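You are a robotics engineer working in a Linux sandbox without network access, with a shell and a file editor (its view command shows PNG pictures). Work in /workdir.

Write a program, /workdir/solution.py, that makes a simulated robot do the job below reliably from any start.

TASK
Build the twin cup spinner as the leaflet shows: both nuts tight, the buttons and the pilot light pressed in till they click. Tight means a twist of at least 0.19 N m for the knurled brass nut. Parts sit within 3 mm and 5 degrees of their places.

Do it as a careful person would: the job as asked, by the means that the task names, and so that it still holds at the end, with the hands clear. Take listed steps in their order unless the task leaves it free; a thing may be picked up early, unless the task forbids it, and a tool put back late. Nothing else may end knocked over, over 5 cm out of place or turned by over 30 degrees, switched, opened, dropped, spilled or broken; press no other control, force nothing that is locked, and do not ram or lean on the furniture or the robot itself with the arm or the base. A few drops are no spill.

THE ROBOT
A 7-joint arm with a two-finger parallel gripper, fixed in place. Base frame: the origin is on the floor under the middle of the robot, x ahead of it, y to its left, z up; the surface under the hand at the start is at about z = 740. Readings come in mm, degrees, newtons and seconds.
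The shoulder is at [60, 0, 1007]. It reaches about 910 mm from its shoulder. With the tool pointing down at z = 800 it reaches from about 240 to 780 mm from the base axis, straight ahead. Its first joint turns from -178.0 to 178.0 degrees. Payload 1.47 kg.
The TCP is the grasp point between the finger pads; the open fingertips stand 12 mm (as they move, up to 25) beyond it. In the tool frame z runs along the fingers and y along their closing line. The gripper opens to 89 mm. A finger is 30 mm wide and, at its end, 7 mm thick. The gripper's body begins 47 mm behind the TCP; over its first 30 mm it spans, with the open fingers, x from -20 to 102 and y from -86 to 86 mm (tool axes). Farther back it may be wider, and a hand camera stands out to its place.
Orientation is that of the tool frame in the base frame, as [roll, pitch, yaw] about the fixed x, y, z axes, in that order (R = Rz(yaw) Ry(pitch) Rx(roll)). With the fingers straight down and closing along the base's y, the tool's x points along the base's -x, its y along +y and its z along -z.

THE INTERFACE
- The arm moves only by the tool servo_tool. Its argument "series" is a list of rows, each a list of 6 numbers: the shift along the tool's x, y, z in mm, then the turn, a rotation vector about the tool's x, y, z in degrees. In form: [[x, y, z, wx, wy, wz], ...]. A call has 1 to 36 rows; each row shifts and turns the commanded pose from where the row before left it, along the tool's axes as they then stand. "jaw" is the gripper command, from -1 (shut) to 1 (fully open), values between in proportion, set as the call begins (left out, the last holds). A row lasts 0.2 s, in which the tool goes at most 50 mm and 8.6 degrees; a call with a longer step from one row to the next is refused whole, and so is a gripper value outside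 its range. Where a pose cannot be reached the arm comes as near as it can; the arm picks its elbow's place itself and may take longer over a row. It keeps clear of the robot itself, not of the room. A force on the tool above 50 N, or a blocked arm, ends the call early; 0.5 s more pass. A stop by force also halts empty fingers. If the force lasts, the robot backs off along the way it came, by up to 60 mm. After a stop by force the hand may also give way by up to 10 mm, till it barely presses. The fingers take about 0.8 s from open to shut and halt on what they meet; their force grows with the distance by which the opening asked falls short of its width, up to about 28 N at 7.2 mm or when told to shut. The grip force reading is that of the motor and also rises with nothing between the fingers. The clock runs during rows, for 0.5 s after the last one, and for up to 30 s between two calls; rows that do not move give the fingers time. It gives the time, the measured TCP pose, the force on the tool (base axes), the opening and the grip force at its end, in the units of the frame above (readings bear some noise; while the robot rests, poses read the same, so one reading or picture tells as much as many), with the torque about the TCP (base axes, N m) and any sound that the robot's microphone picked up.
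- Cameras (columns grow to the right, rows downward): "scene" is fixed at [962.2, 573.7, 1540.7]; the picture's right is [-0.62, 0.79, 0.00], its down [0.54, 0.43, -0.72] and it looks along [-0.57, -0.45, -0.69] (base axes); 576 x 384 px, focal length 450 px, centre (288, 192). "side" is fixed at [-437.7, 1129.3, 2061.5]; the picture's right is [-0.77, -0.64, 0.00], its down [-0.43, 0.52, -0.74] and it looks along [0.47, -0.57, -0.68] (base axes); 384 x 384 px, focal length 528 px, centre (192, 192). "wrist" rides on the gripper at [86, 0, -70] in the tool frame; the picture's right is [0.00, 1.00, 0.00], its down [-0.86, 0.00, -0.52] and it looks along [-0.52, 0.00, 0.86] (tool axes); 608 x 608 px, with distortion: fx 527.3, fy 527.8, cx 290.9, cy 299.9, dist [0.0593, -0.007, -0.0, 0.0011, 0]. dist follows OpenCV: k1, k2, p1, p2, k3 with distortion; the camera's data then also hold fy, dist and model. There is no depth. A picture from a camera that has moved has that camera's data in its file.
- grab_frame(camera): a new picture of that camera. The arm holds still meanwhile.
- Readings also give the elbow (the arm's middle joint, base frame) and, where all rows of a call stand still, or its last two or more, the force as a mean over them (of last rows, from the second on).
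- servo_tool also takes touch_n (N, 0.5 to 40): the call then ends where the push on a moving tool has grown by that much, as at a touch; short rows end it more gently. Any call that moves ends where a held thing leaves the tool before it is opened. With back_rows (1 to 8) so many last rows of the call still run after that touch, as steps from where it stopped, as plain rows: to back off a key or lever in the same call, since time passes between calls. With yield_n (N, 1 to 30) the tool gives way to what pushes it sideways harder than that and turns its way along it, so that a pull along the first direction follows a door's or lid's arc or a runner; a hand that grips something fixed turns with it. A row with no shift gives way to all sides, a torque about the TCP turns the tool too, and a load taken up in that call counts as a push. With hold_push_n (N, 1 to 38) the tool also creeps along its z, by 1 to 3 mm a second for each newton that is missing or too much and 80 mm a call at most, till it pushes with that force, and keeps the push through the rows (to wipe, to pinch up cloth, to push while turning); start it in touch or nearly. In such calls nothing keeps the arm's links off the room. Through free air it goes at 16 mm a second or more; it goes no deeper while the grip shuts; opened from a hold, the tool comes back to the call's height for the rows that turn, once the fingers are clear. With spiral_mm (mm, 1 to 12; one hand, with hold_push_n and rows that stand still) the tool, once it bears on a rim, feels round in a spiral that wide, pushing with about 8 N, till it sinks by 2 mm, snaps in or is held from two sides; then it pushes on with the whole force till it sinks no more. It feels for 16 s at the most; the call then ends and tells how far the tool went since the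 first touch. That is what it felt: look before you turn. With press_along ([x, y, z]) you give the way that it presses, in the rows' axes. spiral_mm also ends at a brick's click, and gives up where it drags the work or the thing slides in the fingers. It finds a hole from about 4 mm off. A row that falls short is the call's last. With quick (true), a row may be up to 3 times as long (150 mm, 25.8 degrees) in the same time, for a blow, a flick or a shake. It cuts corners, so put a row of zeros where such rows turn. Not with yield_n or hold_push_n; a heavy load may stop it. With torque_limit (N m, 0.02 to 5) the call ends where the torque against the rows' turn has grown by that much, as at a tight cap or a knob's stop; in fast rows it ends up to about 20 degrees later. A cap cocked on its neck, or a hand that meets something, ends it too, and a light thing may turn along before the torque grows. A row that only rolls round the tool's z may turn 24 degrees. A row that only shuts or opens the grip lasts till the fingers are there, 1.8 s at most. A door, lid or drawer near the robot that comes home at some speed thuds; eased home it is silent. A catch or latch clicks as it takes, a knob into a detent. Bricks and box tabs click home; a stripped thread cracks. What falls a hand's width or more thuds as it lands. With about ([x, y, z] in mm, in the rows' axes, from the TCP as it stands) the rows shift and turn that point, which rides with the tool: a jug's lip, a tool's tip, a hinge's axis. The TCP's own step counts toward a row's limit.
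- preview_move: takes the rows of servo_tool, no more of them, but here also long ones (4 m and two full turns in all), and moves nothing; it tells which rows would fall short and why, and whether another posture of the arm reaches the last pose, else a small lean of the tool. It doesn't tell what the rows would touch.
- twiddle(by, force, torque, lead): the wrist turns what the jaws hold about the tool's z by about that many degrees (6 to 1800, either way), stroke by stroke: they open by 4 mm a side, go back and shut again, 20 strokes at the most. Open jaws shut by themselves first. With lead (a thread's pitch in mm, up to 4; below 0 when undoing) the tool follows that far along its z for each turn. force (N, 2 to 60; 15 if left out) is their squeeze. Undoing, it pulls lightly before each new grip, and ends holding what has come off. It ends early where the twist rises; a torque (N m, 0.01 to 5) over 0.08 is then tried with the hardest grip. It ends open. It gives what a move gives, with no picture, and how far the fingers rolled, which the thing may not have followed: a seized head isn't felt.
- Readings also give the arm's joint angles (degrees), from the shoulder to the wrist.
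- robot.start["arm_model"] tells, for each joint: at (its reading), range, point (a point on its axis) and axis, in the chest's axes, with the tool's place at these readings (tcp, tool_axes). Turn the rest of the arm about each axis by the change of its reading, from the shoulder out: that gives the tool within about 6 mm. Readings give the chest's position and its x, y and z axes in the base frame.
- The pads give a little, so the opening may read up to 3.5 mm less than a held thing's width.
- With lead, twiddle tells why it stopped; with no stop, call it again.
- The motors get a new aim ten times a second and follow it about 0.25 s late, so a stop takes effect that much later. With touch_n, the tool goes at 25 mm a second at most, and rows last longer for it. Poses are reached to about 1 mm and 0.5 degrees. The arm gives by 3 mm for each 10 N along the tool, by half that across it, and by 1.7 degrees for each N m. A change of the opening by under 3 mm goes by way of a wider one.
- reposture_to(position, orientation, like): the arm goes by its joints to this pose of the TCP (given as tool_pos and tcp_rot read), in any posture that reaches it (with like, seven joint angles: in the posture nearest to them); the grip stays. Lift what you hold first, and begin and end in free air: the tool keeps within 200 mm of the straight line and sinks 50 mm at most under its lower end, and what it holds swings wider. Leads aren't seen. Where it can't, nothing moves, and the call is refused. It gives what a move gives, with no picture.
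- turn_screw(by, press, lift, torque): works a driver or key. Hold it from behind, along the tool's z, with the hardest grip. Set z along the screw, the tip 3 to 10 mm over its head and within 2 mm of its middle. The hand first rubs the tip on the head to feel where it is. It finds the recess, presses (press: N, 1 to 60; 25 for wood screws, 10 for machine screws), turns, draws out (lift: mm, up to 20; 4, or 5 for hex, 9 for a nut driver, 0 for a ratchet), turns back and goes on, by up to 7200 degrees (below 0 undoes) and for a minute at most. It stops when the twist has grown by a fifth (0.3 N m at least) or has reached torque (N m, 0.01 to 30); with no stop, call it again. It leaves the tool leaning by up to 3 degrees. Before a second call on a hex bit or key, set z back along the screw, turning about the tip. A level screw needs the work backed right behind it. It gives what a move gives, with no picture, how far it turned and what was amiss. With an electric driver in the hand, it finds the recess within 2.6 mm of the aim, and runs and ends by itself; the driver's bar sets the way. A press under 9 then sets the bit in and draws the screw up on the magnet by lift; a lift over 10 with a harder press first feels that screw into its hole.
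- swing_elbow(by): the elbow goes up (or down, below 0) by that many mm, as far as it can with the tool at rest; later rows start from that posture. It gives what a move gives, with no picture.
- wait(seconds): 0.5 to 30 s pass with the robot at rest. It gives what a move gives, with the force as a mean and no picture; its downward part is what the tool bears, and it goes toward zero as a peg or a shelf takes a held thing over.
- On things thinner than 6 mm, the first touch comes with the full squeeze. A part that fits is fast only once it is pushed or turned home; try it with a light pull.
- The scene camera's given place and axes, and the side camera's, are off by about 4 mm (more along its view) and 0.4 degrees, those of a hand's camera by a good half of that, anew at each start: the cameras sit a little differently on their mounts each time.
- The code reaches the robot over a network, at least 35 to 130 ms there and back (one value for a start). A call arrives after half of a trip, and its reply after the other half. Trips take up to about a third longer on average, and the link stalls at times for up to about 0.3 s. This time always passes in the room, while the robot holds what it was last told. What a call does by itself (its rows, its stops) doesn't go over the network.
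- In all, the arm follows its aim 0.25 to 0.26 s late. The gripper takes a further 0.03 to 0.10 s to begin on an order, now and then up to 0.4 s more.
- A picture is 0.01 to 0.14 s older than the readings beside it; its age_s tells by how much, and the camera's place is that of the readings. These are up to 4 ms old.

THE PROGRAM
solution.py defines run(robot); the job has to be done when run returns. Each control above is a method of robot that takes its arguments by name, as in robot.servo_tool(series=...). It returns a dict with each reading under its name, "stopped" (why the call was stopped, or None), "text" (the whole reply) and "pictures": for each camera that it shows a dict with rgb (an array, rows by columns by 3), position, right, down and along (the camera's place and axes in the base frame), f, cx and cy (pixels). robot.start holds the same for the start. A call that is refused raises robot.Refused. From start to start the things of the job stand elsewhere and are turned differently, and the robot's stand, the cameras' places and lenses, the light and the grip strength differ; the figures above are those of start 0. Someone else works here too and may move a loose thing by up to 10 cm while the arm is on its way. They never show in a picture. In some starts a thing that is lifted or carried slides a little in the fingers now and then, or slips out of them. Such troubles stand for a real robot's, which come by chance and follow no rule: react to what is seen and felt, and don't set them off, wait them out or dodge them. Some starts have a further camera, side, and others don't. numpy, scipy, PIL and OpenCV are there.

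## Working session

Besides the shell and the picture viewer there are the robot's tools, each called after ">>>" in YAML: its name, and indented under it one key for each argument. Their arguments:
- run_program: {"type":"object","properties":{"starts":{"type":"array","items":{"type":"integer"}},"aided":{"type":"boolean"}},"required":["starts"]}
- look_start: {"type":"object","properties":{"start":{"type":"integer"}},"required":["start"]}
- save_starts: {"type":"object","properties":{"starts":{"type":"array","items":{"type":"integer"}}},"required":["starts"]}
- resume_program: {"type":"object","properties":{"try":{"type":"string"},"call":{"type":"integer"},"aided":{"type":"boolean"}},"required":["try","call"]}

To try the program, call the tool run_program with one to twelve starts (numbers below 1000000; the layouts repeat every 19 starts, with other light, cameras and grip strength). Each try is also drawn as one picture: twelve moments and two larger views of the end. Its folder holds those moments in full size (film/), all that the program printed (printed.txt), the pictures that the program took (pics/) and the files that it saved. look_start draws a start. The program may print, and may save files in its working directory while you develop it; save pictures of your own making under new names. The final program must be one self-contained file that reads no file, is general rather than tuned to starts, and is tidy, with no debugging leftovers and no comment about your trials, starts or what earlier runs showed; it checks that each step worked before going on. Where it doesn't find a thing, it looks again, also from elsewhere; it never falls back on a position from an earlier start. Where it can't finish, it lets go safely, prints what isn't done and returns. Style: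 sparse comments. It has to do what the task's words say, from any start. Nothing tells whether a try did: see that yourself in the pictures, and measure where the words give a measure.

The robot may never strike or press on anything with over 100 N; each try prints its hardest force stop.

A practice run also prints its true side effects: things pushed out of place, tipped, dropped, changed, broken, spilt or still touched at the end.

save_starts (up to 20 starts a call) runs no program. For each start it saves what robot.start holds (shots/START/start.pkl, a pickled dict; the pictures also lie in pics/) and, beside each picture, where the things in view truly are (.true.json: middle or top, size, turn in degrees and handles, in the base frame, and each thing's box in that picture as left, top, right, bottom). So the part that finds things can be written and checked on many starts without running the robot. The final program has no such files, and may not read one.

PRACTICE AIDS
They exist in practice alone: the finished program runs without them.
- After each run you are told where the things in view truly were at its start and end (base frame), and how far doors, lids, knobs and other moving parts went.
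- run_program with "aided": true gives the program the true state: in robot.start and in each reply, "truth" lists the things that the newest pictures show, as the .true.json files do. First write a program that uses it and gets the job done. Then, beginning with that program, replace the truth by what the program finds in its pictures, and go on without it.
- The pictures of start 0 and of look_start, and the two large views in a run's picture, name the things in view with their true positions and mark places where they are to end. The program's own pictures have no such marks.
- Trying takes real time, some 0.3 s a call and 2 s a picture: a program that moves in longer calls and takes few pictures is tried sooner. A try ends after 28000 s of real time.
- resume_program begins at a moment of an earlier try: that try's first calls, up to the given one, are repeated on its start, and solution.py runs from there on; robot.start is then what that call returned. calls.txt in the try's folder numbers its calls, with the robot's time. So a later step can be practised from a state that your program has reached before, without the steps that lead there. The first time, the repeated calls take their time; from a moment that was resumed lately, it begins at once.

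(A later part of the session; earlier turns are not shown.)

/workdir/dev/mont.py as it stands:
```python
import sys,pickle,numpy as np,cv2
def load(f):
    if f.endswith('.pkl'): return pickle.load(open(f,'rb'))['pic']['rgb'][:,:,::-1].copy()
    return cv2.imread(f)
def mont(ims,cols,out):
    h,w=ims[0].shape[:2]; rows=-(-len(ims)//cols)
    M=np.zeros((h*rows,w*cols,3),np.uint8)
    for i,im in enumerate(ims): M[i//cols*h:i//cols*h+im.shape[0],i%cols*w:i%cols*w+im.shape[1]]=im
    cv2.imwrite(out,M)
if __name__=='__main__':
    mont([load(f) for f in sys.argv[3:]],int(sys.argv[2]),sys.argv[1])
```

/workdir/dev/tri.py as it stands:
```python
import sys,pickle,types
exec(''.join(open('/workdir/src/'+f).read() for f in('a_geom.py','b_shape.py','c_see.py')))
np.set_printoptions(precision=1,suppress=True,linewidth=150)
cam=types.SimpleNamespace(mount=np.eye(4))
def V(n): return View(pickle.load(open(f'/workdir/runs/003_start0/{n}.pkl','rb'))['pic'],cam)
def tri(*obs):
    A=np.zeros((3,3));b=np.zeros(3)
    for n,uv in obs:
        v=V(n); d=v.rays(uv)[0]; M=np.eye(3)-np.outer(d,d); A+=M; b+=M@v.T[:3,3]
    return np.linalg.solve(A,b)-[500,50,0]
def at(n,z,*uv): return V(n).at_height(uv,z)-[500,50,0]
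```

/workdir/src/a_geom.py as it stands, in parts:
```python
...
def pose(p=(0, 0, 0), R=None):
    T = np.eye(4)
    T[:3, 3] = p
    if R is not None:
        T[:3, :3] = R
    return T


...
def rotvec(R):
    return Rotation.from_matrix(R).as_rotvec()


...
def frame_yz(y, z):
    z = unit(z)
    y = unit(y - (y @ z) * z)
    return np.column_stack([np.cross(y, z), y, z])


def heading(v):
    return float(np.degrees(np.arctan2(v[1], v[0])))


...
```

View /workdir/pics/m1.png

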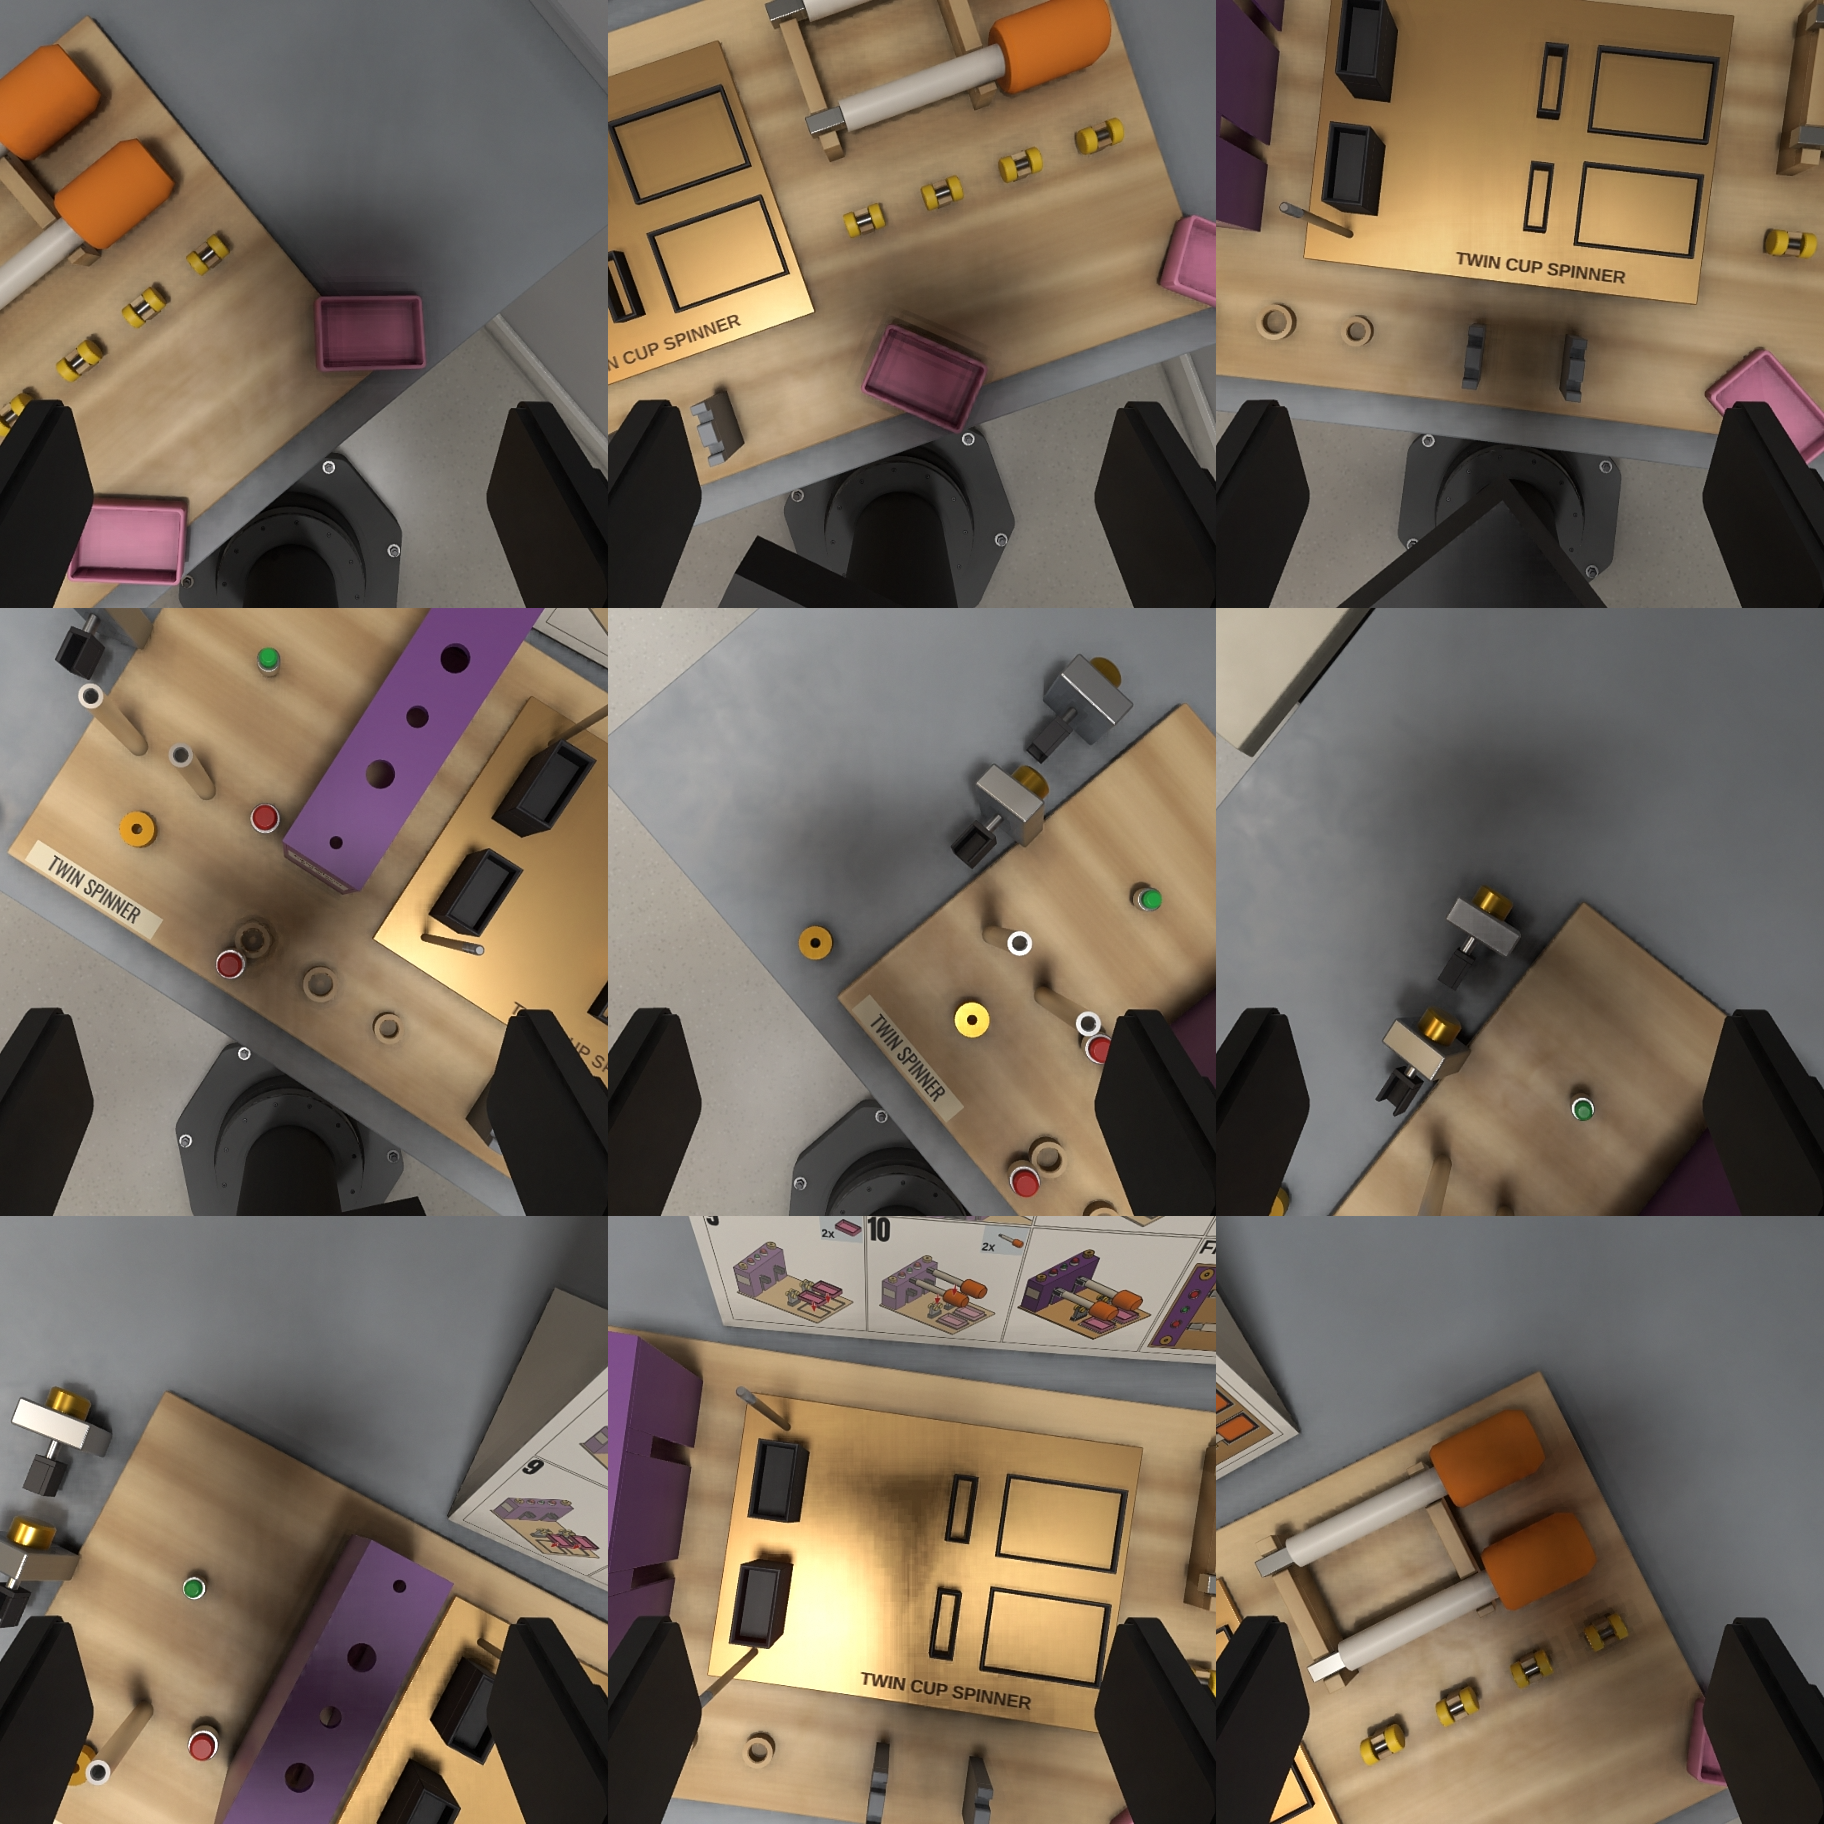

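>>> run_program:
  starts: [10,11,12,13,14,15,16,17,18]
  aided: true

```text
start 10: the program ran to its end; ended at 29 s after 28 calls; force stops 0; side effects: none; picture: runs/007_start10/film.png
truly, at the start (base frame, mm): motor hood middle [341.0, 578.0, 801.0], turned -45.0 degrees; gear motor middle [410.0, 762.0, 766.0], turned 15.0 degrees; spacer tube middle [163.0, 629.0, 799.0], turned -45.0 degrees; roller post middle [361.0, 318.0, 775.0], turned -45.0 degrees; roller middle [587.0, 240.0, 766.0], turned -121.0 degrees; roller middle [629.0, 198.0, 766.0], turned -121.0 degrees; drip pan middle [528.0, 132.0, 760.0], turned 152.0 degrees; orange foam arm middle [757.0, 283.0, 782.0], turned 135.0 degrees; gear motor middle [196.0, 722.0, 778.0], turned 136.0 degrees; spacer tube middle [205.0, 587.0, 799.0], turned -45.0 degrees; roller post middle [410.0, 269.0, 775.0], turned -45.0 degrees; roller middle [672.0, 156.0, 766.0], turned -121.0 degrees; roller middle [714.0, 113.0, 766.0], turned -121.0 degrees; drip pan middle [669.0, 81.0, 760.0], turned 131.0 degrees; orange foam arm middle [700.0, 226.0, 782.0], turned 135.0 degrees; knurled brass nut middle [130.0, 703.0, 747.0], turned -29.0 degrees
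truly, at the end (base frame, mm): motor hood middle [341.0, 578.0, 801.0], turned -45.0 degrees; gear motor middle [410.0, 762.0, 766.0], turned 15.0 degrees; spacer tube middle [163.0, 629.0, 799.0], turned -45.0 degrees; roller post middle [361.0, 318.0, 775.0], turned -45.0 degrees; roller middle [587.0, 240.0, 766.0], turned -121.0 degrees; roller middle [629.0, 198.0, 766.0], turned -121.0 degrees; drip pan middle [528.0, 132.0, 760.0], turned 152.0 degrees; orange foam arm middle [757.0, 283.0, 782.0], turned 135.0 degrees; gear motor middle [196.0, 722.0, 778.0], turned 136.0 degrees; spacer tube middle [205.0, 587.0, 799.0], turned -45.0 degrees; roller post middle [410.0, 269.0, 775.0], turned -45.0 degrees; roller middle [672.0, 156.0, 766.0], turned -121.0 degrees; roller middle [714.0, 113.0, 766.0], turned -121.0 degrees; drip pan middle [669.0, 81.0, 760.0], turned 131.0 degrees; orange foam arm middle [700.0, 226.0, 782.0], turned 135.0 degrees; knurled brass nut middle [130.0, 703.0, 747.0], turned -29.0 degrees

start 11: the program ran to its end; ended at 31 s after 28 calls; force stops 0; side effects: none; picture: runs/007_start11/film.png
truly, at the start (base frame, mm): motor hood middle [270.0, 649.0, 801.0], turned -45.0 degrees; gear motor middle [180.0, 826.0, 778.0], turned 57.0 degrees; spacer tube middle [92.0, 700.0, 799.0], turned -45.0 degrees; roller post middle [290.0, 389.0, 775.0], turned -45.0 degrees; roller middle [516.0, 311.0, 766.0], turned -122.0 degrees; roller middle [559.0, 269.0, 766.0], turned -122.0 degrees; drip pan middle [665.0, 92.0, 755.0], turned -32.0 degrees; orange foam arm middle [686.0, 354.0, 782.0], turned 135.0 degrees; gear motor middle [23.0, 732.0, 766.0], turned 6.0 degrees; spacer tube middle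 [134.0, 658.0, 799.0], turned -45.0 degrees; roller post middle [339.0, 339.0, 775.0], turned -45.0 degrees; roller middle [601.0, 226.0, 766.0], turned -122.0 degrees; roller middle [643.0, 184.0, 766.0], turned -122.0 degrees; drip pan middle [567.0, 79.0, 760.0], turned -41.0 degrees; orange foam arm middle [629.0, 297.0, 782.0], turned 135.0 degrees; knurled brass nut middle [315.0, 805.0, 749.0], turned -19.0 degrees
truly, at the end (base frame, mm): motor hood middle [270.0, 649.0, 801.0], turned -45.0 degrees; gear motor middle [180.0, 826.0, 778.0], turned 57.0 degrees; spacer tube middle [92.0, 700.0, 799.0], turned -45.0 degrees; roller post middle [290.0, 389.0, 775.0], turned -45.0 degrees; roller middle [516.0, 311.0, 766.0], turned -122.0 degrees; roller middle [559.0, 269.0, 766.0], turned -122.0 degrees; drip pan middle [665.0, 92.0, 755.0], turned -32.0 degrees; orange foam arm middle [686.0, 354.0, 782.0], turned 135.0 degrees; gear motor middle [23.0, 732.0, 766.0], turned 6.0 degrees; spacer tube middle [134.0, 658.0, 799.0], turned -45.0 degrees; roller post middle [339.0, 339.0, 775.0], turned -45.0 degrees; roller middle [601.0, 226.0, 766.0], turned -122.0 degrees; roller middle [643.0, 184.0, 766.0], turned -122.0 degrees; drip pan middle [567.0, 79.0, 760.0], turned -41.0 degrees; orange foam arm middle [629.0, 297.0, 782.0], turned 135.0 degrees; knurled brass nut middle [315.0, 805.0, 749.0], turned -19.0 degrees

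start 12: the program ran to its end; ended at 28 s after 28 calls; force stops 0; side effects: none; picture: runs/007_start12/film.png
truly, at the start (base frame, mm): motor hood middle [368.0, 565.0, 801.0], turned 137.0 degrees; gear motor middle [177.0, 542.0, 778.0], turned 142.0 degrees; spacer tube middle [198.0, 594.0, 799.0], turned -45.0 degrees; roller post middle [396.0, 283.0, 775.0], turned -45.0 degrees; roller middle [622.0, 205.0, 766.0], turned -116.0 degrees; roller middle [665.0, 163.0, 766.0], turned -116.0 degrees; drip pan middle [550.0, 115.0, 760.0], turned -36.0 degrees; orange foam arm middle [792.0, 247.0, 782.0], turned 135.0 degrees; gear motor middle [141.0, 643.0, 766.0], turned -141.0 degrees; spacer tube middle [240.0, 552.0, 799.0], turned -45.0 degrees; roller post middle [445.0, 233.0, 775.0], turned -45.0 degrees; roller middle [707.0, 120.0, 766.0], turned -116.0 degrees; roller middle [750.0, 78.0, 766.0], turned -116.0 degrees; drip pan middle [684.0, -10.0, 760.0], turned 138.0 degrees; orange foam arm middle [735.0, 191.0, 782.0], turned 135.0 degrees; knurled brass nut middle [417.0, 724.0, 747.0], turned 171.0 degrees
truly, at the end (base frame, mm): motor hood middle [368.0, 565.0, 801.0], turned 137.0 degrees; gear motor middle [177.0, 542.0, 778.0], turned 142.0 degrees; spacer tube middle [198.0, 594.0, 799.0], turned -45.0 degrees; roller post middle [396.0, 283.0, 775.0], turned -45.0 degrees; roller middle [622.0, 205.0, 766.0], turned -116.0 degrees; roller middle [665.0, 163.0, 766.0], turned -116.0 degrees; drip pan middle [550.0, 115.0, 760.0], turned -36.0 degrees; orange foam arm middle [792.0, 247.0, 782.0], turned 135.0 degrees; gear motor middle [141.0, 643.0, 766.0], turned -141.0 degrees; spacer tube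 middle [240.0, 552.0, 799.0], turned -45.0 degrees; roller post middle [445.0, 233.0, 775.0], turned -45.0 degrees; roller middle [707.0, 120.0, 766.0], turned -116.0 degrees; roller middle [750.0, 78.0, 766.0], turned -116.0 degrees; drip pan middle [684.0, -10.0, 760.0], turned 138.0 degrees; orange foam arm middle [735.0, 191.0, 782.0], turned 135.0 degrees; knurled brass nut middle [417.0, 724.0, 747.0], turned 171.0 degrees

start 13: the program ran to its end; ended at 28 s after 28 calls; force stops 0; side effects: none; picture: runs/007_start13/film.png
truly, at the start (base frame, mm): motor hood middle [299.0, 780.0, 798.0], turned -74.0 degrees; gear motor middle [68.0, 710.0, 766.0], turned 55.0 degrees; spacer tube middle [92.0, 629.0, 799.0], turned -45.0 degrees; roller post middle [290.0, 318.0, 775.0], turned -45.0 degrees; roller middle [516.0, 240.0, 766.0], turned -123.0 degrees; roller middle [559.0, 198.0, 766.0], turned -123.0 degrees; drip pan middle [409.0, 202.0, 760.0], turned 139.0 degrees; orange foam arm middle [686.0, 283.0, 782.0], turned 135.0 degrees; gear motor middle [180.0, 545.0, 778.0], turned 73.0 degrees; spacer tube middle [134.0, 587.0, 799.0], turned -45.0 degrees; roller post middle [339.0, 269.0, 775.0], turned -45.0 degrees; roller middle [601.0, 156.0, 766.0], turned -123.0 degrees; roller middle [643.0, 113.0, 766.0], turned -123.0 degrees; drip pan middle [576.0, 59.0, 760.0], turned -90.0 degrees; orange foam arm middle [629.0, 226.0, 782.0], turned 135.0 degrees; knurled brass nut middle [-40.0, 593.0, 747.0], turned -65.0 degrees
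truly, at the end (base frame, mm): motor hood middle [299.0, 780.0, 798.0], turned -74.0 degrees; gear motor middle [68.0, 710.0, 766.0], turned 55.0 degrees; spacer tube middle [92.0, 629.0, 799.0], turned -45.0 degrees; roller post middle [290.0, 318.0, 775.0], turned -45.0 degrees; roller middle [516.0, 240.0, 766.0], turned -123.0 degrees; roller middle [559.0, 198.0, 766.0], turned -123.0 degrees; drip pan middle [409.0, 202.0, 760.0], turned 139.0 degrees; orange foam arm middle [686.0, 283.0, 782.0], turned 135.0 degrees; gear motor middle [180.0, 545.0, 778.0], turned 73.0 degrees; spacer tube middle [134.0, 587.0, 799.0], turned -45.0 degrees; roller post middle [339.0, 269.0, 775.0], turned -45.0 degrees; roller middle [601.0, 156.0, 766.0], turned -123.0 degrees; roller middle [643.0, 113.0, 766.0], turned -123.0 degrees; drip pan middle [576.0, 59.0, 760.0], turned -90.0 degrees; orange foam arm middle [629.0, 226.0, 782.0], turned 135.0 degrees; knurled brass nut middle [-40.0, 593.0, 747.0], turned -65.0 degrees

start 14: the program ran to its end; ended at 27 s after 28 calls; force stops 0; side effects: none; picture: runs/007_start14/film.png
truly, at the start (base frame, mm): motor hood middle [373.0, 631.0, 801.0], turned 137.0 degrees; gear motor middle [292.0, 818.0, 778.0], turned 63.0 degrees; spacer tube middle [198.0, 665.0, 799.0], turned -45.0 degrees; roller post middle [396.0, 354.0, 775.0], turned -45.0 degrees; roller middle [622.0, 276.0, 766.0], turned -119.0 degrees; roller middle [665.0, 233.0, 766.0], turned -119.0 degrees; drip pan middle [561.0, 202.0, 760.0], turned 39.0 degrees; orange foam arm middle [792.0, 318.0, 782.0], turned 135.0 degrees; gear motor middle [147.0, 760.0, 766.0], turned 119.0 degrees; spacer tube middle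 [240.0, 622.0, 799.0], turned -45.0 degrees; roller post middle [445.0, 304.0, 775.0], turned -45.0 degrees; roller middle [707.0, 191.0, 766.0], turned -119.0 degrees; roller middle [750.0, 148.0, 766.0], turned -119.0 degrees; drip pan middle [618.0, 106.0, 760.0], turned -156.0 degrees; orange foam arm middle [735.0, 262.0, 782.0], turned 135.0 degrees; knurled brass nut middle [203.0, 582.0, 759.0], turned -33.0 degrees
truly, at the end (base frame, mm): motor hood middle [373.0, 631.0, 801.0], turned 137.0 degrees; gear motor middle [292.0, 818.0, 778.0], turned 63.0 degrees; spacer tube middle [198.0, 665.0, 799.0], turned -45.0 degrees; roller post middle [396.0, 354.0, 775.0], turned -45.0 degrees; roller middle [622.0, 276.0, 766.0], turned -119.0 degrees; roller middle [665.0, 233.0, 766.0], turned -119.0 degrees; drip pan middle [561.0, 202.0, 760.0], turned 39.0 degrees; orange foam arm middle [792.0, 318.0, 782.0], turned 135.0 degrees; gear motor middle [147.0, 760.0, 766.0], turned 119.0 degrees; spacer tube middle [240.0, 622.0, 799.0], turned -45.0 degrees; roller post middle [445.0, 304.0, 775.0], turned -45.0 degrees; roller middle [707.0, 191.0, 766.0], turned -119.0 degrees; roller middle [750.0, 148.0, 766.0], turned -119.0 degrees; drip pan middle [618.0, 106.0, 760.0], turned -156.0 degrees; orange foam arm middle [735.0, 262.0, 782.0], turned 135.0 degrees; knurled brass nut middle [203.0, 582.0, 759.0], turned -33.0 degrees

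start 15: the program ran to its end; ended at 30 s after 28 calls; force stops 0; side effects: none; picture: runs/007_start15/film.png
truly, at the start (base frame, mm): motor hood middle [305.0, 543.0, 801.0], turned -45.0 degrees; gear motor middle [333.0, 745.0, 766.0], turned -63.0 degrees; spacer tube middle [127.0, 594.0, 799.0], turned -45.0 degrees; roller post middle [325.0, 283.0, 775.0], turned -45.0 degrees; roller middle [552.0, 205.0, 766.0], turned -125.0 degrees; roller middle [594.0, 163.0, 766.0], turned -125.0 degrees; drip pan middle [487.0, 101.0, 760.0], turned 164.0 degrees; orange foam arm middle [721.0, 247.0, 782.0], turned 135.0 degrees; gear motor middle [117.0, 696.0, 766.0], turned -41.0 degrees; spacer tube middle [170.0, 552.0, 799.0], turned -45.0 degrees; roller post middle [375.0, 233.0, 775.0], turned -45.0 degrees; roller middle [636.0, 120.0, 766.0], turned -125.0 degrees; roller middle [679.0, 78.0, 766.0], turned -125.0 degrees; drip pan middle [631.0, -11.0, 760.0], turned 136.0 degrees; orange foam arm middle [665.0, 191.0, 782.0], turned 135.0 degrees; knurled brass nut middle [214.0, 753.0, 749.0], turned 71.0 degrees
truly, at the end (base frame, mm): motor hood middle [305.0, 543.0, 801.0], turned -45.0 degrees; gear motor middle [333.0, 745.0, 766.0], turned -63.0 degrees; spacer tube middle [127.0, 594.0, 799.0], turned -45.0 degrees; roller post middle [325.0, 283.0, 775.0], turned -45.0 degrees; roller middle [552.0, 205.0, 766.0], turned -125.0 degrees; roller middle [594.0, 163.0, 766.0], turned -125.0 degrees; drip pan middle [487.0, 101.0, 760.0], turned 164.0 degrees; orange foam arm middle [721.0, 247.0, 782.0], turned 135.0 degrees; gear motor middle [117.0, 696.0, 766.0], turned -41.0 degrees; spacer tube middle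 [170.0, 552.0, 799.0], turned -45.0 degrees; roller post middle [375.0, 233.0, 775.0], turned -45.0 degrees; roller middle [636.0, 120.0, 766.0], turned -125.0 degrees; roller middle [679.0, 78.0, 766.0], turned -125.0 degrees; drip pan middle [631.0, -11.0, 760.0], turned 136.0 degrees; orange foam arm middle [665.0, 191.0, 782.0], turned 135.0 degrees; knurled brass nut middle [214.0, 753.0, 749.0], turned 71.0 degrees

start 16: the program ran to its end; ended at 27 s after 28 calls; force stops 0; side effects: none; picture: runs/007_start16/film.png
truly, at the start (base frame, mm): motor hood middle [374.0, 506.0, 766.0], turned 86.0 degrees; gear motor middle [539.0, 245.0, 778.0], turned -34.0 degrees; spacer tube middle [410.0, 380.0, 799.0], turned -90.0 degrees; roller post middle [330.0, 20.0, 775.0], turned -90.0 degrees; roller middle [435.0, -195.0, 766.0], turned -170.0 degrees; roller middle [435.0, -255.0, 766.0], turned -170.0 degrees; drip pan middle [319.0, -168.0, 760.0], turned 44.0 degrees; orange foam arm middle [585.0, -285.0, 782.0], turned 90.0 degrees; gear motor middle [664.0, 349.0, 766.0], turned 53.0 degrees; spacer tube middle [410.0, 320.0, 799.0], turned -90.0 degrees; roller post middle [330.0, -50.0, 775.0], turned -90.0 degrees; roller middle [435.0, -315.0, 766.0], turned -170.0 degrees; roller middle [435.0, -375.0, 766.0], turned -170.0 degrees; drip pan middle [345.0, -442.0, 756.0], turned 81.0 degrees; orange foam arm middle [505.0, -285.0, 782.0], turned 90.0 degrees; knurled brass nut middle [269.0, 140.0, 752.0], turned -93.0 degrees
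truly, at the end (base frame, mm): motor hood middle [374.0, 506.0, 766.0], turned 86.0 degrees; gear motor middle [539.0, 245.0, 778.0], turned -34.0 degrees; spacer tube middle [410.0, 380.0, 799.0], turned -90.0 degrees; roller post middle [330.0, 20.0, 775.0], turned -90.0 degrees; roller middle [435.0, -195.0, 766.0], turned -170.0 degrees; roller middle [435.0, -255.0, 766.0], turned -170.0 degrees; drip pan middle [319.0, -168.0, 760.0], turned 44.0 degrees; orange foam arm middle [585.0, -285.0, 782.0], turned 90.0 degrees; gear motor middle [664.0, 349.0, 766.0], turned 53.0 degrees; spacer tube middle [410.0, 320.0, 799.0], turned -90.0 degrees; roller post middle [330.0, -50.0, 775.0], turned -90.0 degrees; roller middle [435.0, -315.0, 766.0], turned -170.0 degrees; roller middle [435.0, -375.0, 766.0], turned -170.0 degrees; drip pan middle [345.0, -442.0, 756.0], turned 81.0 degrees; orange foam arm middle [505.0, -285.0, 782.0], turned 90.0 degrees; knurled brass nut middle [269.0, 140.0, 752.0], turned -93.0 degrees

start 17: the program ran to its end; ended at 31 s after 28 calls; force stops 0; side effects: none; picture: runs/007_start17/film.png
truly, at the start (base frame, mm): motor hood middle [270.0, 578.0, 801.0], turned -45.0 degrees; gear motor middle [300.0, 763.0, 772.0], turned 152.0 degrees; spacer tube middle [92.0, 629.0, 799.0], turned -45.0 degrees; roller post middle [290.0, 318.0, 775.0], turned -45.0 degrees; roller middle [516.0, 240.0, 766.0], turned -121.0 degrees; roller middle [559.0, 198.0, 766.0], turned -121.0 degrees; drip pan middle [383.0, 208.0, 760.0], turned -95.0 degrees; orange foam arm middle [686.0, 283.0, 782.0], turned 135.0 degrees; gear motor middle [151.0, 760.0, 778.0], turned 120.0 degrees; spacer tube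 middle [134.0, 587.0, 799.0], turned -45.0 degrees; roller post middle [339.0, 269.0, 775.0], turned -45.0 degrees; roller middle [601.0, 156.0, 766.0], turned -121.0 degrees; roller middle [643.0, 113.0, 766.0], turned -121.0 degrees; drip pan middle [601.0, 24.0, 760.0], turned 88.0 degrees; orange foam arm middle [629.0, 226.0, 782.0], turned 135.0 degrees; knurled brass nut middle [24.0, 507.0, 753.0], turned -49.0 degrees
truly, at the end (base frame, mm): motor hood middle [270.0, 578.0, 801.0], turned -45.0 degrees; gear motor middle [300.0, 763.0, 772.0], turned 152.0 degrees; spacer tube middle [92.0, 629.0, 799.0], turned -45.0 degrees; roller post middle [290.0, 318.0, 775.0], turned -45.0 degrees; roller middle [516.0, 240.0, 766.0], turned -121.0 degrees; roller middle [559.0, 198.0, 766.0], turned -121.0 degrees; drip pan middle [383.0, 208.0, 760.0], turned -95.0 degrees; orange foam arm middle [686.0, 283.0, 782.0], turned 135.0 degrees; gear motor middle [151.0, 760.0, 778.0], turned 120.0 degrees; spacer tube middle [134.0, 587.0, 799.0], turned -45.0 degrees; roller post middle [339.0, 269.0, 775.0], turned -45.0 degrees; roller middle [601.0, 156.0, 766.0], turned -121.0 degrees; roller middle [643.0, 113.0, 766.0], turned -121.0 degrees; drip pan middle [601.0, 24.0, 760.0], turned 88.0 degrees; orange foam arm middle [629.0, 226.0, 782.0], turned 135.0 degrees; knurled brass nut middle [24.0, 507.0, 753.0], turned -49.0 degrees

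start 18: the program ran to its end; ended at 29 s after 28 calls; force stops 0; side effects: none; picture: runs/007_start18/film.png
truly, at the start (base frame, mm): motor hood middle [500.0, 168.0, 801.0], turned -90.0 degrees; gear motor middle [399.0, 433.0, 766.0], turned 126.0 degrees; spacer tube middle [410.0, 330.0, 799.0], turned -90.0 degrees; roller post middle [330.0, -30.0, 775.0], turned -90.0 degrees; roller middle [435.0, -245.0, 766.0], turned -167.0 degrees; roller middle [435.0, -305.0, 766.0], turned -167.0 degrees; drip pan middle [303.0, -240.0, 760.0], turned -89.0 degrees; orange foam arm middle [585.0, -335.0, 782.0], turned 90.0 degrees; gear motor middle [575.0, 302.0, 778.0], turned -83.0 degrees; spacer tube middle [410.0, 270.0, 799.0], turned -90.0 degrees; roller post middle [330.0, -100.0, 775.0], turned -90.0 degrees; roller middle [435.0, -365.0, 766.0], turned -167.0 degrees; roller middle [435.0, -425.0, 766.0], turned -167.0 degrees; drip pan middle [308.0, -479.0, 758.0], turned -6.0 degrees; orange foam arm middle [505.0, -335.0, 782.0], turned 90.0 degrees; knurled brass nut middle [274.0, 105.0, 747.0], turned -144.0 degrees
truly, at the end (base frame, mm): motor hood middle [500.0, 168.0, 801.0], turned -90.0 degrees; gear motor middle [399.0, 433.0, 766.0], turned 126.0 degrees; spacer tube middle [410.0, 330.0, 799.0], turned -90.0 degrees; roller post middle [330.0, -30.0, 775.0], turned -90.0 degrees; roller middle [435.0, -245.0, 766.0], turned -167.0 degrees; roller middle [435.0, -305.0, 766.0], turned -167.0 degrees; drip pan middle [303.0, -240.0, 760.0], turned -89.0 degrees; orange foam arm middle [585.0, -335.0, 782.0], turned 90.0 degrees; gear motor middle [575.0, 302.0, 778.0], turned -83.0 degrees; spacer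 tube middle [410.0, 270.0, 799.0], turned -90.0 degrees; roller post middle [330.0, -100.0, 775.0], turned -90.0 degrees; roller middle [435.0, -365.0, 766.0], turned -167.0 degrees; roller middle [435.0, -425.0, 766.0], turned -167.0 degrees; drip pan middle [308.0, -479.0, 758.0], turned -6.0 degrees; orange foam arm middle [505.0, -335.0, 782.0], turned 90.0 degrees; knurled brass nut middle [274.0, 105.0, 747.0], turned -144.0 degrees
```

```bash
cd /workdir && cat > dev/data.py <<'E'
import pickle,sys,cv2,numpy as np
sys.path.insert(0,'/workdir/dev'); from mont import mont
def survey(s): return pickle.load(open(f'/workdir/runs/{6 if s<10 else 7:03d}_start{s}/survey.pkl','rb'))
def start(s): return pickle.load(open(f'/workdir/shots/{s}/start.pkl','rb'))
E
python3 - <<'E'
exec(open('/workdir/dev/data.py').read())
d=survey(16); print(d['views'][0]['p'],d['views'][0]['R'],{k:v for k,v in d['views'][0]['pic'].items() if k!='rgb'})
s=start(0); print(s['arm_model']['range'], s['tcp_rot'], s.keys())
ims=[survey(s)['views'][i]['pic']['rgb'][:,:,::-1] for s,i in[(16,4),(16,3),(2,5),(17,3),(17,4),(8,3)]]
mont(ims,3,'pics/m1.png')
E
```

```text
[345.2, -372.6, 1045.4] [[ 0.58287887 -0.7319281   0.35289301]
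 [-0.62725237 -0.68138023 -0.37719416]
 [ 0.51653333 -0.00149447 -0.85626578]] {'position': array([ 370.4, -400.8, 1149.6]), 'right': array([-0.7323, -0.6809, -0.0009]), 'down': array([-6.809e-01,  7.323e-01, -4.000e-04]), 'along': array([ 9.e-04,  3.e-04, -1.e+00]), 'f': 527.3, 'cx': 290.9, 'cy': 299.9, 'fy': 527.8, 'dist': array([ 0.0593, -0.007 , -0.    ,  0.0011,  0.    ]), 'model': 'radial', 'age_s': 0.034}
[[-175.0, 175.0], [-116.0, 118.0], [-175.0, 175.0], [-3.0, 181.0], [-175.0, 175.0], [-95.0, 178.0], [-175.0, 175.0]] [180.0, 0.0, 180.0] dict_keys(['stopped', 'text', 'time', 'tool_pos', 'tcp_rot', 'ft_force', 'ft_torque', 'width', 'grasp_force', 'joint angles', 'elbow', 'chest position', 'chest axes', 'pictures', 'arm_model'])
```

View /workdir/pics/m1.png

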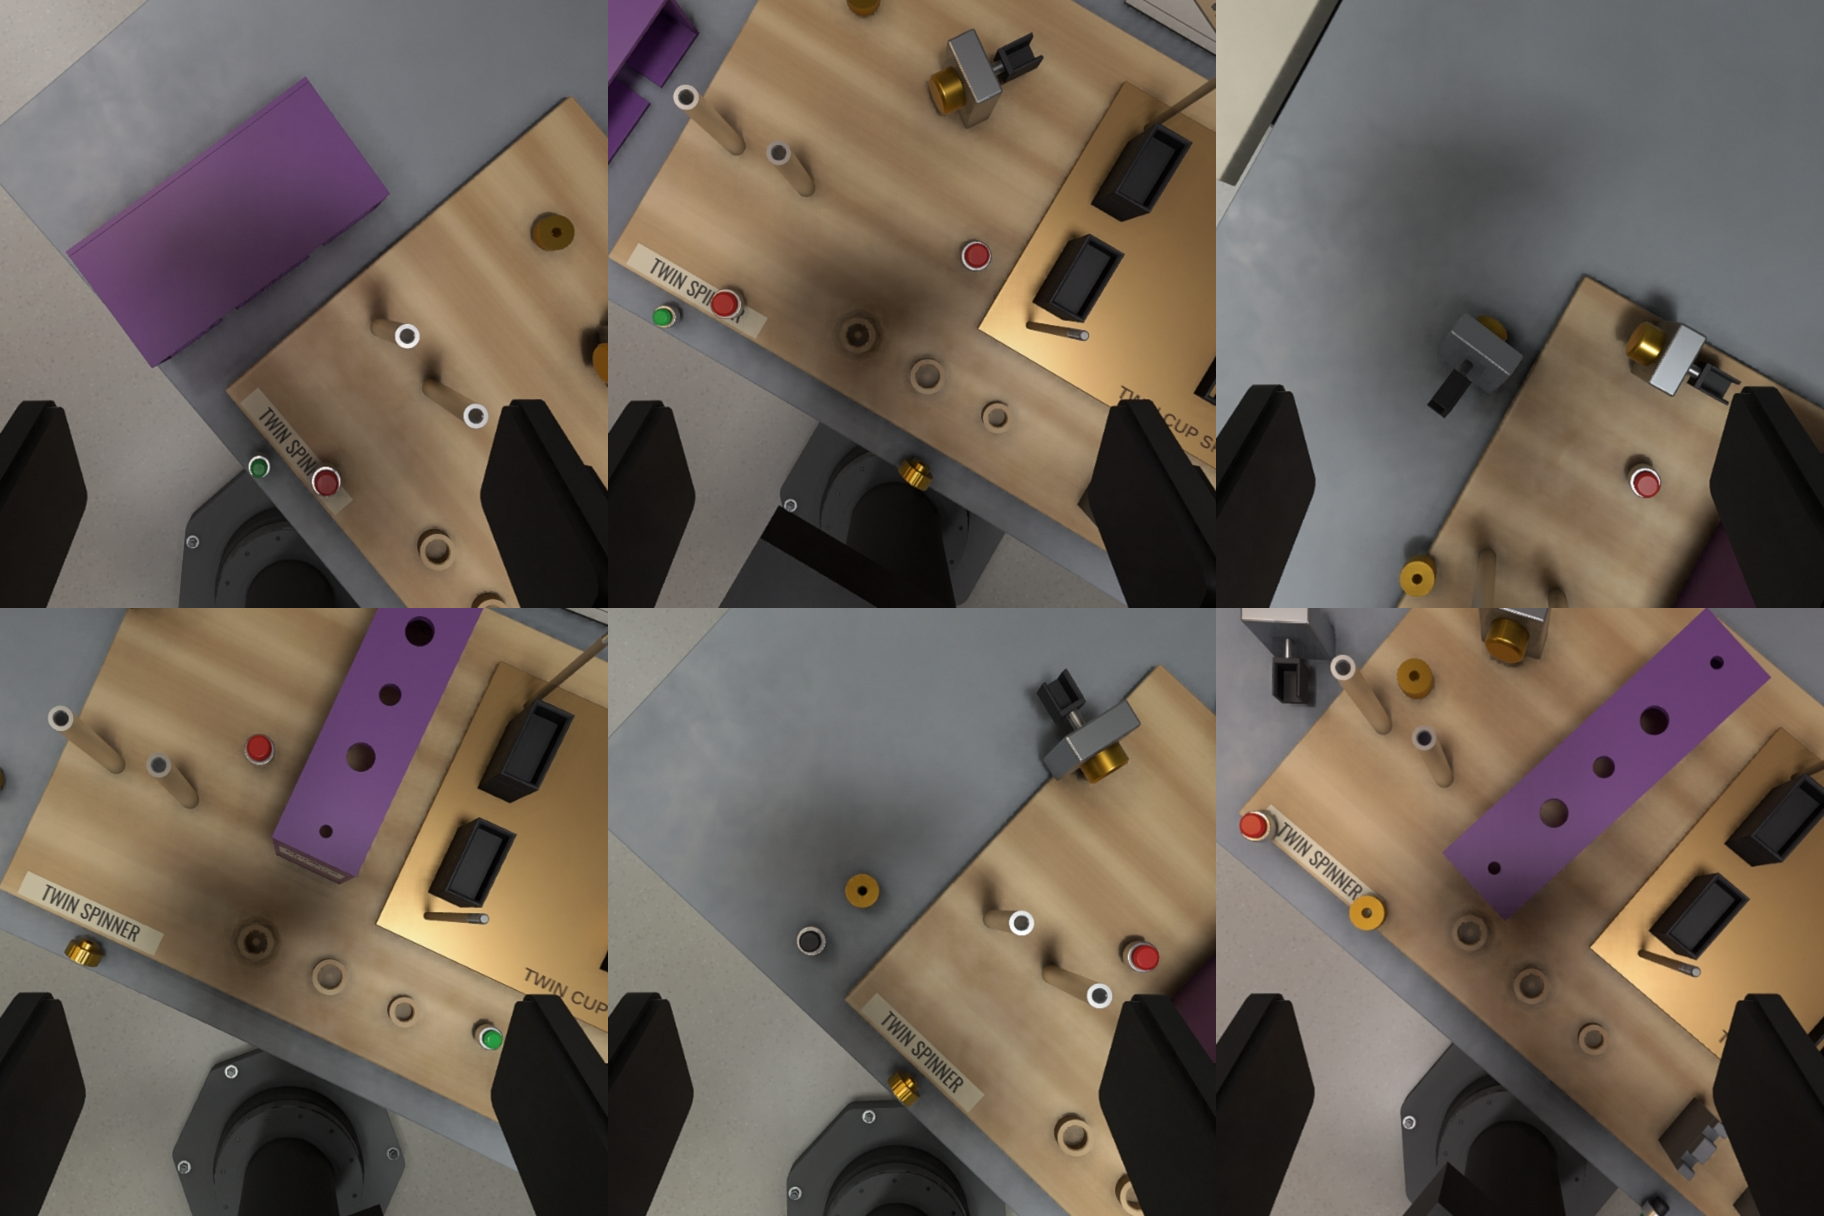

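```bash
cd /workdir && python3 - <<'E'
exec(open('/workdir/dev/data.py').read()); exec(open('src/a_geom.py').read())
np.set_printoptions(precision=2,suppress=True,linewidth=150)
N=pose([85.7,-.07,-70.25],frame_yz(np.array([-0.8557,0,-0.5174]),[-0.5174,0,0.8557]))
for s in (0,3,7,12,15):
    d=survey(s); D=[]
    for v in d['views']:
        p=v['pic']; G=pose(p['position'],frame_yz(p['down'],p['along'])); T=pose(v['p'],v['R'])@N
        D.append(np.r_[G[:3,3]-T[:3,3],np.degrees(rotvec(G[:3,:3]@T[:3,:3].T))])
    D=np.array(D); print(s,D.mean(0),D.std(0))
    if s==3: print(D)
for s in range(19):
    st=start(s); print(s,st['tool_pos'],st['tcp_rot'],round(heading(survey(s)['W'][:3,3])),end=' | ')
E
```

```text
0 [-0.82  0.65 -0.25 -0.05 -0.01  0.08] [0.12 0.12 0.16 0.02 0.03 0.03]
3 [-0.49  0.7  -0.12  0.05  0.02  0.02] [0.19 0.12 0.1  0.04 0.02 0.03]
[[-0.35  0.78 -0.19  0.03  0.01  0.  ]
 [-0.61  0.79 -0.05  0.01  0.02  0.02]
 [-0.55  0.69 -0.02  0.05  0.04  0.04]
 [-0.46  0.66 -0.12  0.07  0.06  0.05]
 [-0.19  0.63 -0.05  0.11  0.05  0.05]
 [-0.24  0.9  -0.32  0.03  0.02 -0.04]
 [-0.79  0.46 -0.15  0.    0.   -0.02]
 [-0.66  0.75  0.02  0.04  0.01  0.06]
 [-0.56  0.68 -0.15  0.1  -0.   -0.  ]]
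7 [ 0.68 -0.76 -0.24  0.1   0.05  0.09] [0.2  0.15 0.08 0.03 0.03 0.04]
12 [ 0.37 -0.68 -0.25 -0.01 -0.    0.07] [0.16 0.12 0.16 0.03 0.02 0.04]
15 [ 1.   -0.4  -0.25  0.01 -0.02 -0.07] [0.11 0.09 0.19 0.02 0.03 0.02]
0 [377.5, 104.4, 1086.8] [180.0, 0.0, 180.0] 6 | 1 [460.8, -105.3, 1053.7] [180.0, 0.0, -180.0] -6 | 2 [450.3, 107.0, 1017.7] [180.0, 0.0, -180.0] 35 | 3 [420.3, 269.4, 1062.8] [-180.0, 0.0, 180.0] 45 | 4 [-19.2, 358.2, 997.7] [-180.0, 0.0, 180.0] 50 | 5 [425.3, 316.7, 1013.5] [-180.0, 0.0, 180.0] 0 | 6 [277.5, 311.1, 1029.2] [180.0, 0.0, -180.0] 45 | 7 [-8.6, 424.9, 1062.4] [-180.0, 0.0, -180.0] 40 | 8 [433.5, -162.3, 1048.4] [180.0, 0.0, -180.0] 11 | 9 [211.5, 313.5, 1056.4] [-180.0, 0.0, 180.0] 50 | 10 [455.2, 279.5, 1033.9] [-180.0, 0.0, 180.0] 41 | 11 [446.2, 219.2, 1037.2] [-180.0, 0.0, 180.0] 49 | 12 [371.7, 123.0, 1085.3] [180.0, 0.0, -180.0] 36 | 13 [325.6, 404.3, 1072.0] [-180.0, 0.0, -180.0] 45 | 14 [376.5, 107.4, 1087.5] [180.0, 0.0, 180.0] 41 | 15 [348.6, 196.9, 1102.0] [-180.0, 0.0, -180.0] 40 | 16 [403.0, 227.8, 1075.3] [-180.0, 0.0, 180.0] 0 | 17 [458.0, 66.2, 1023.0] [180.0, 0.0, 180.0] 45 | 18 [357.8, -190.9, 1103.4] [-180.0, 0.0, 180.0] -6 | 
```

```bash
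cd /workdir && git init -q 2>/dev/null; cp src/c_see.py dev/old_see.py && rm src/c_see.py && mv src/d_kin.py src/f_kin.py && sed -i "s#'c_see.py'#'../dev/old_see.py'#" dev/tri.py
python3 - <<'E'
exec(open('/workdir/dev/data.py').read())
from mont import load
mont([load(f'runs/003_start0/{n}.pkl') for n in 'hood0 hood1 mot0 mot3 post1 rol2 arm2 pan1 pock2'.split()],3,'pics/m1.png')
E
```

```text
(no output)
```

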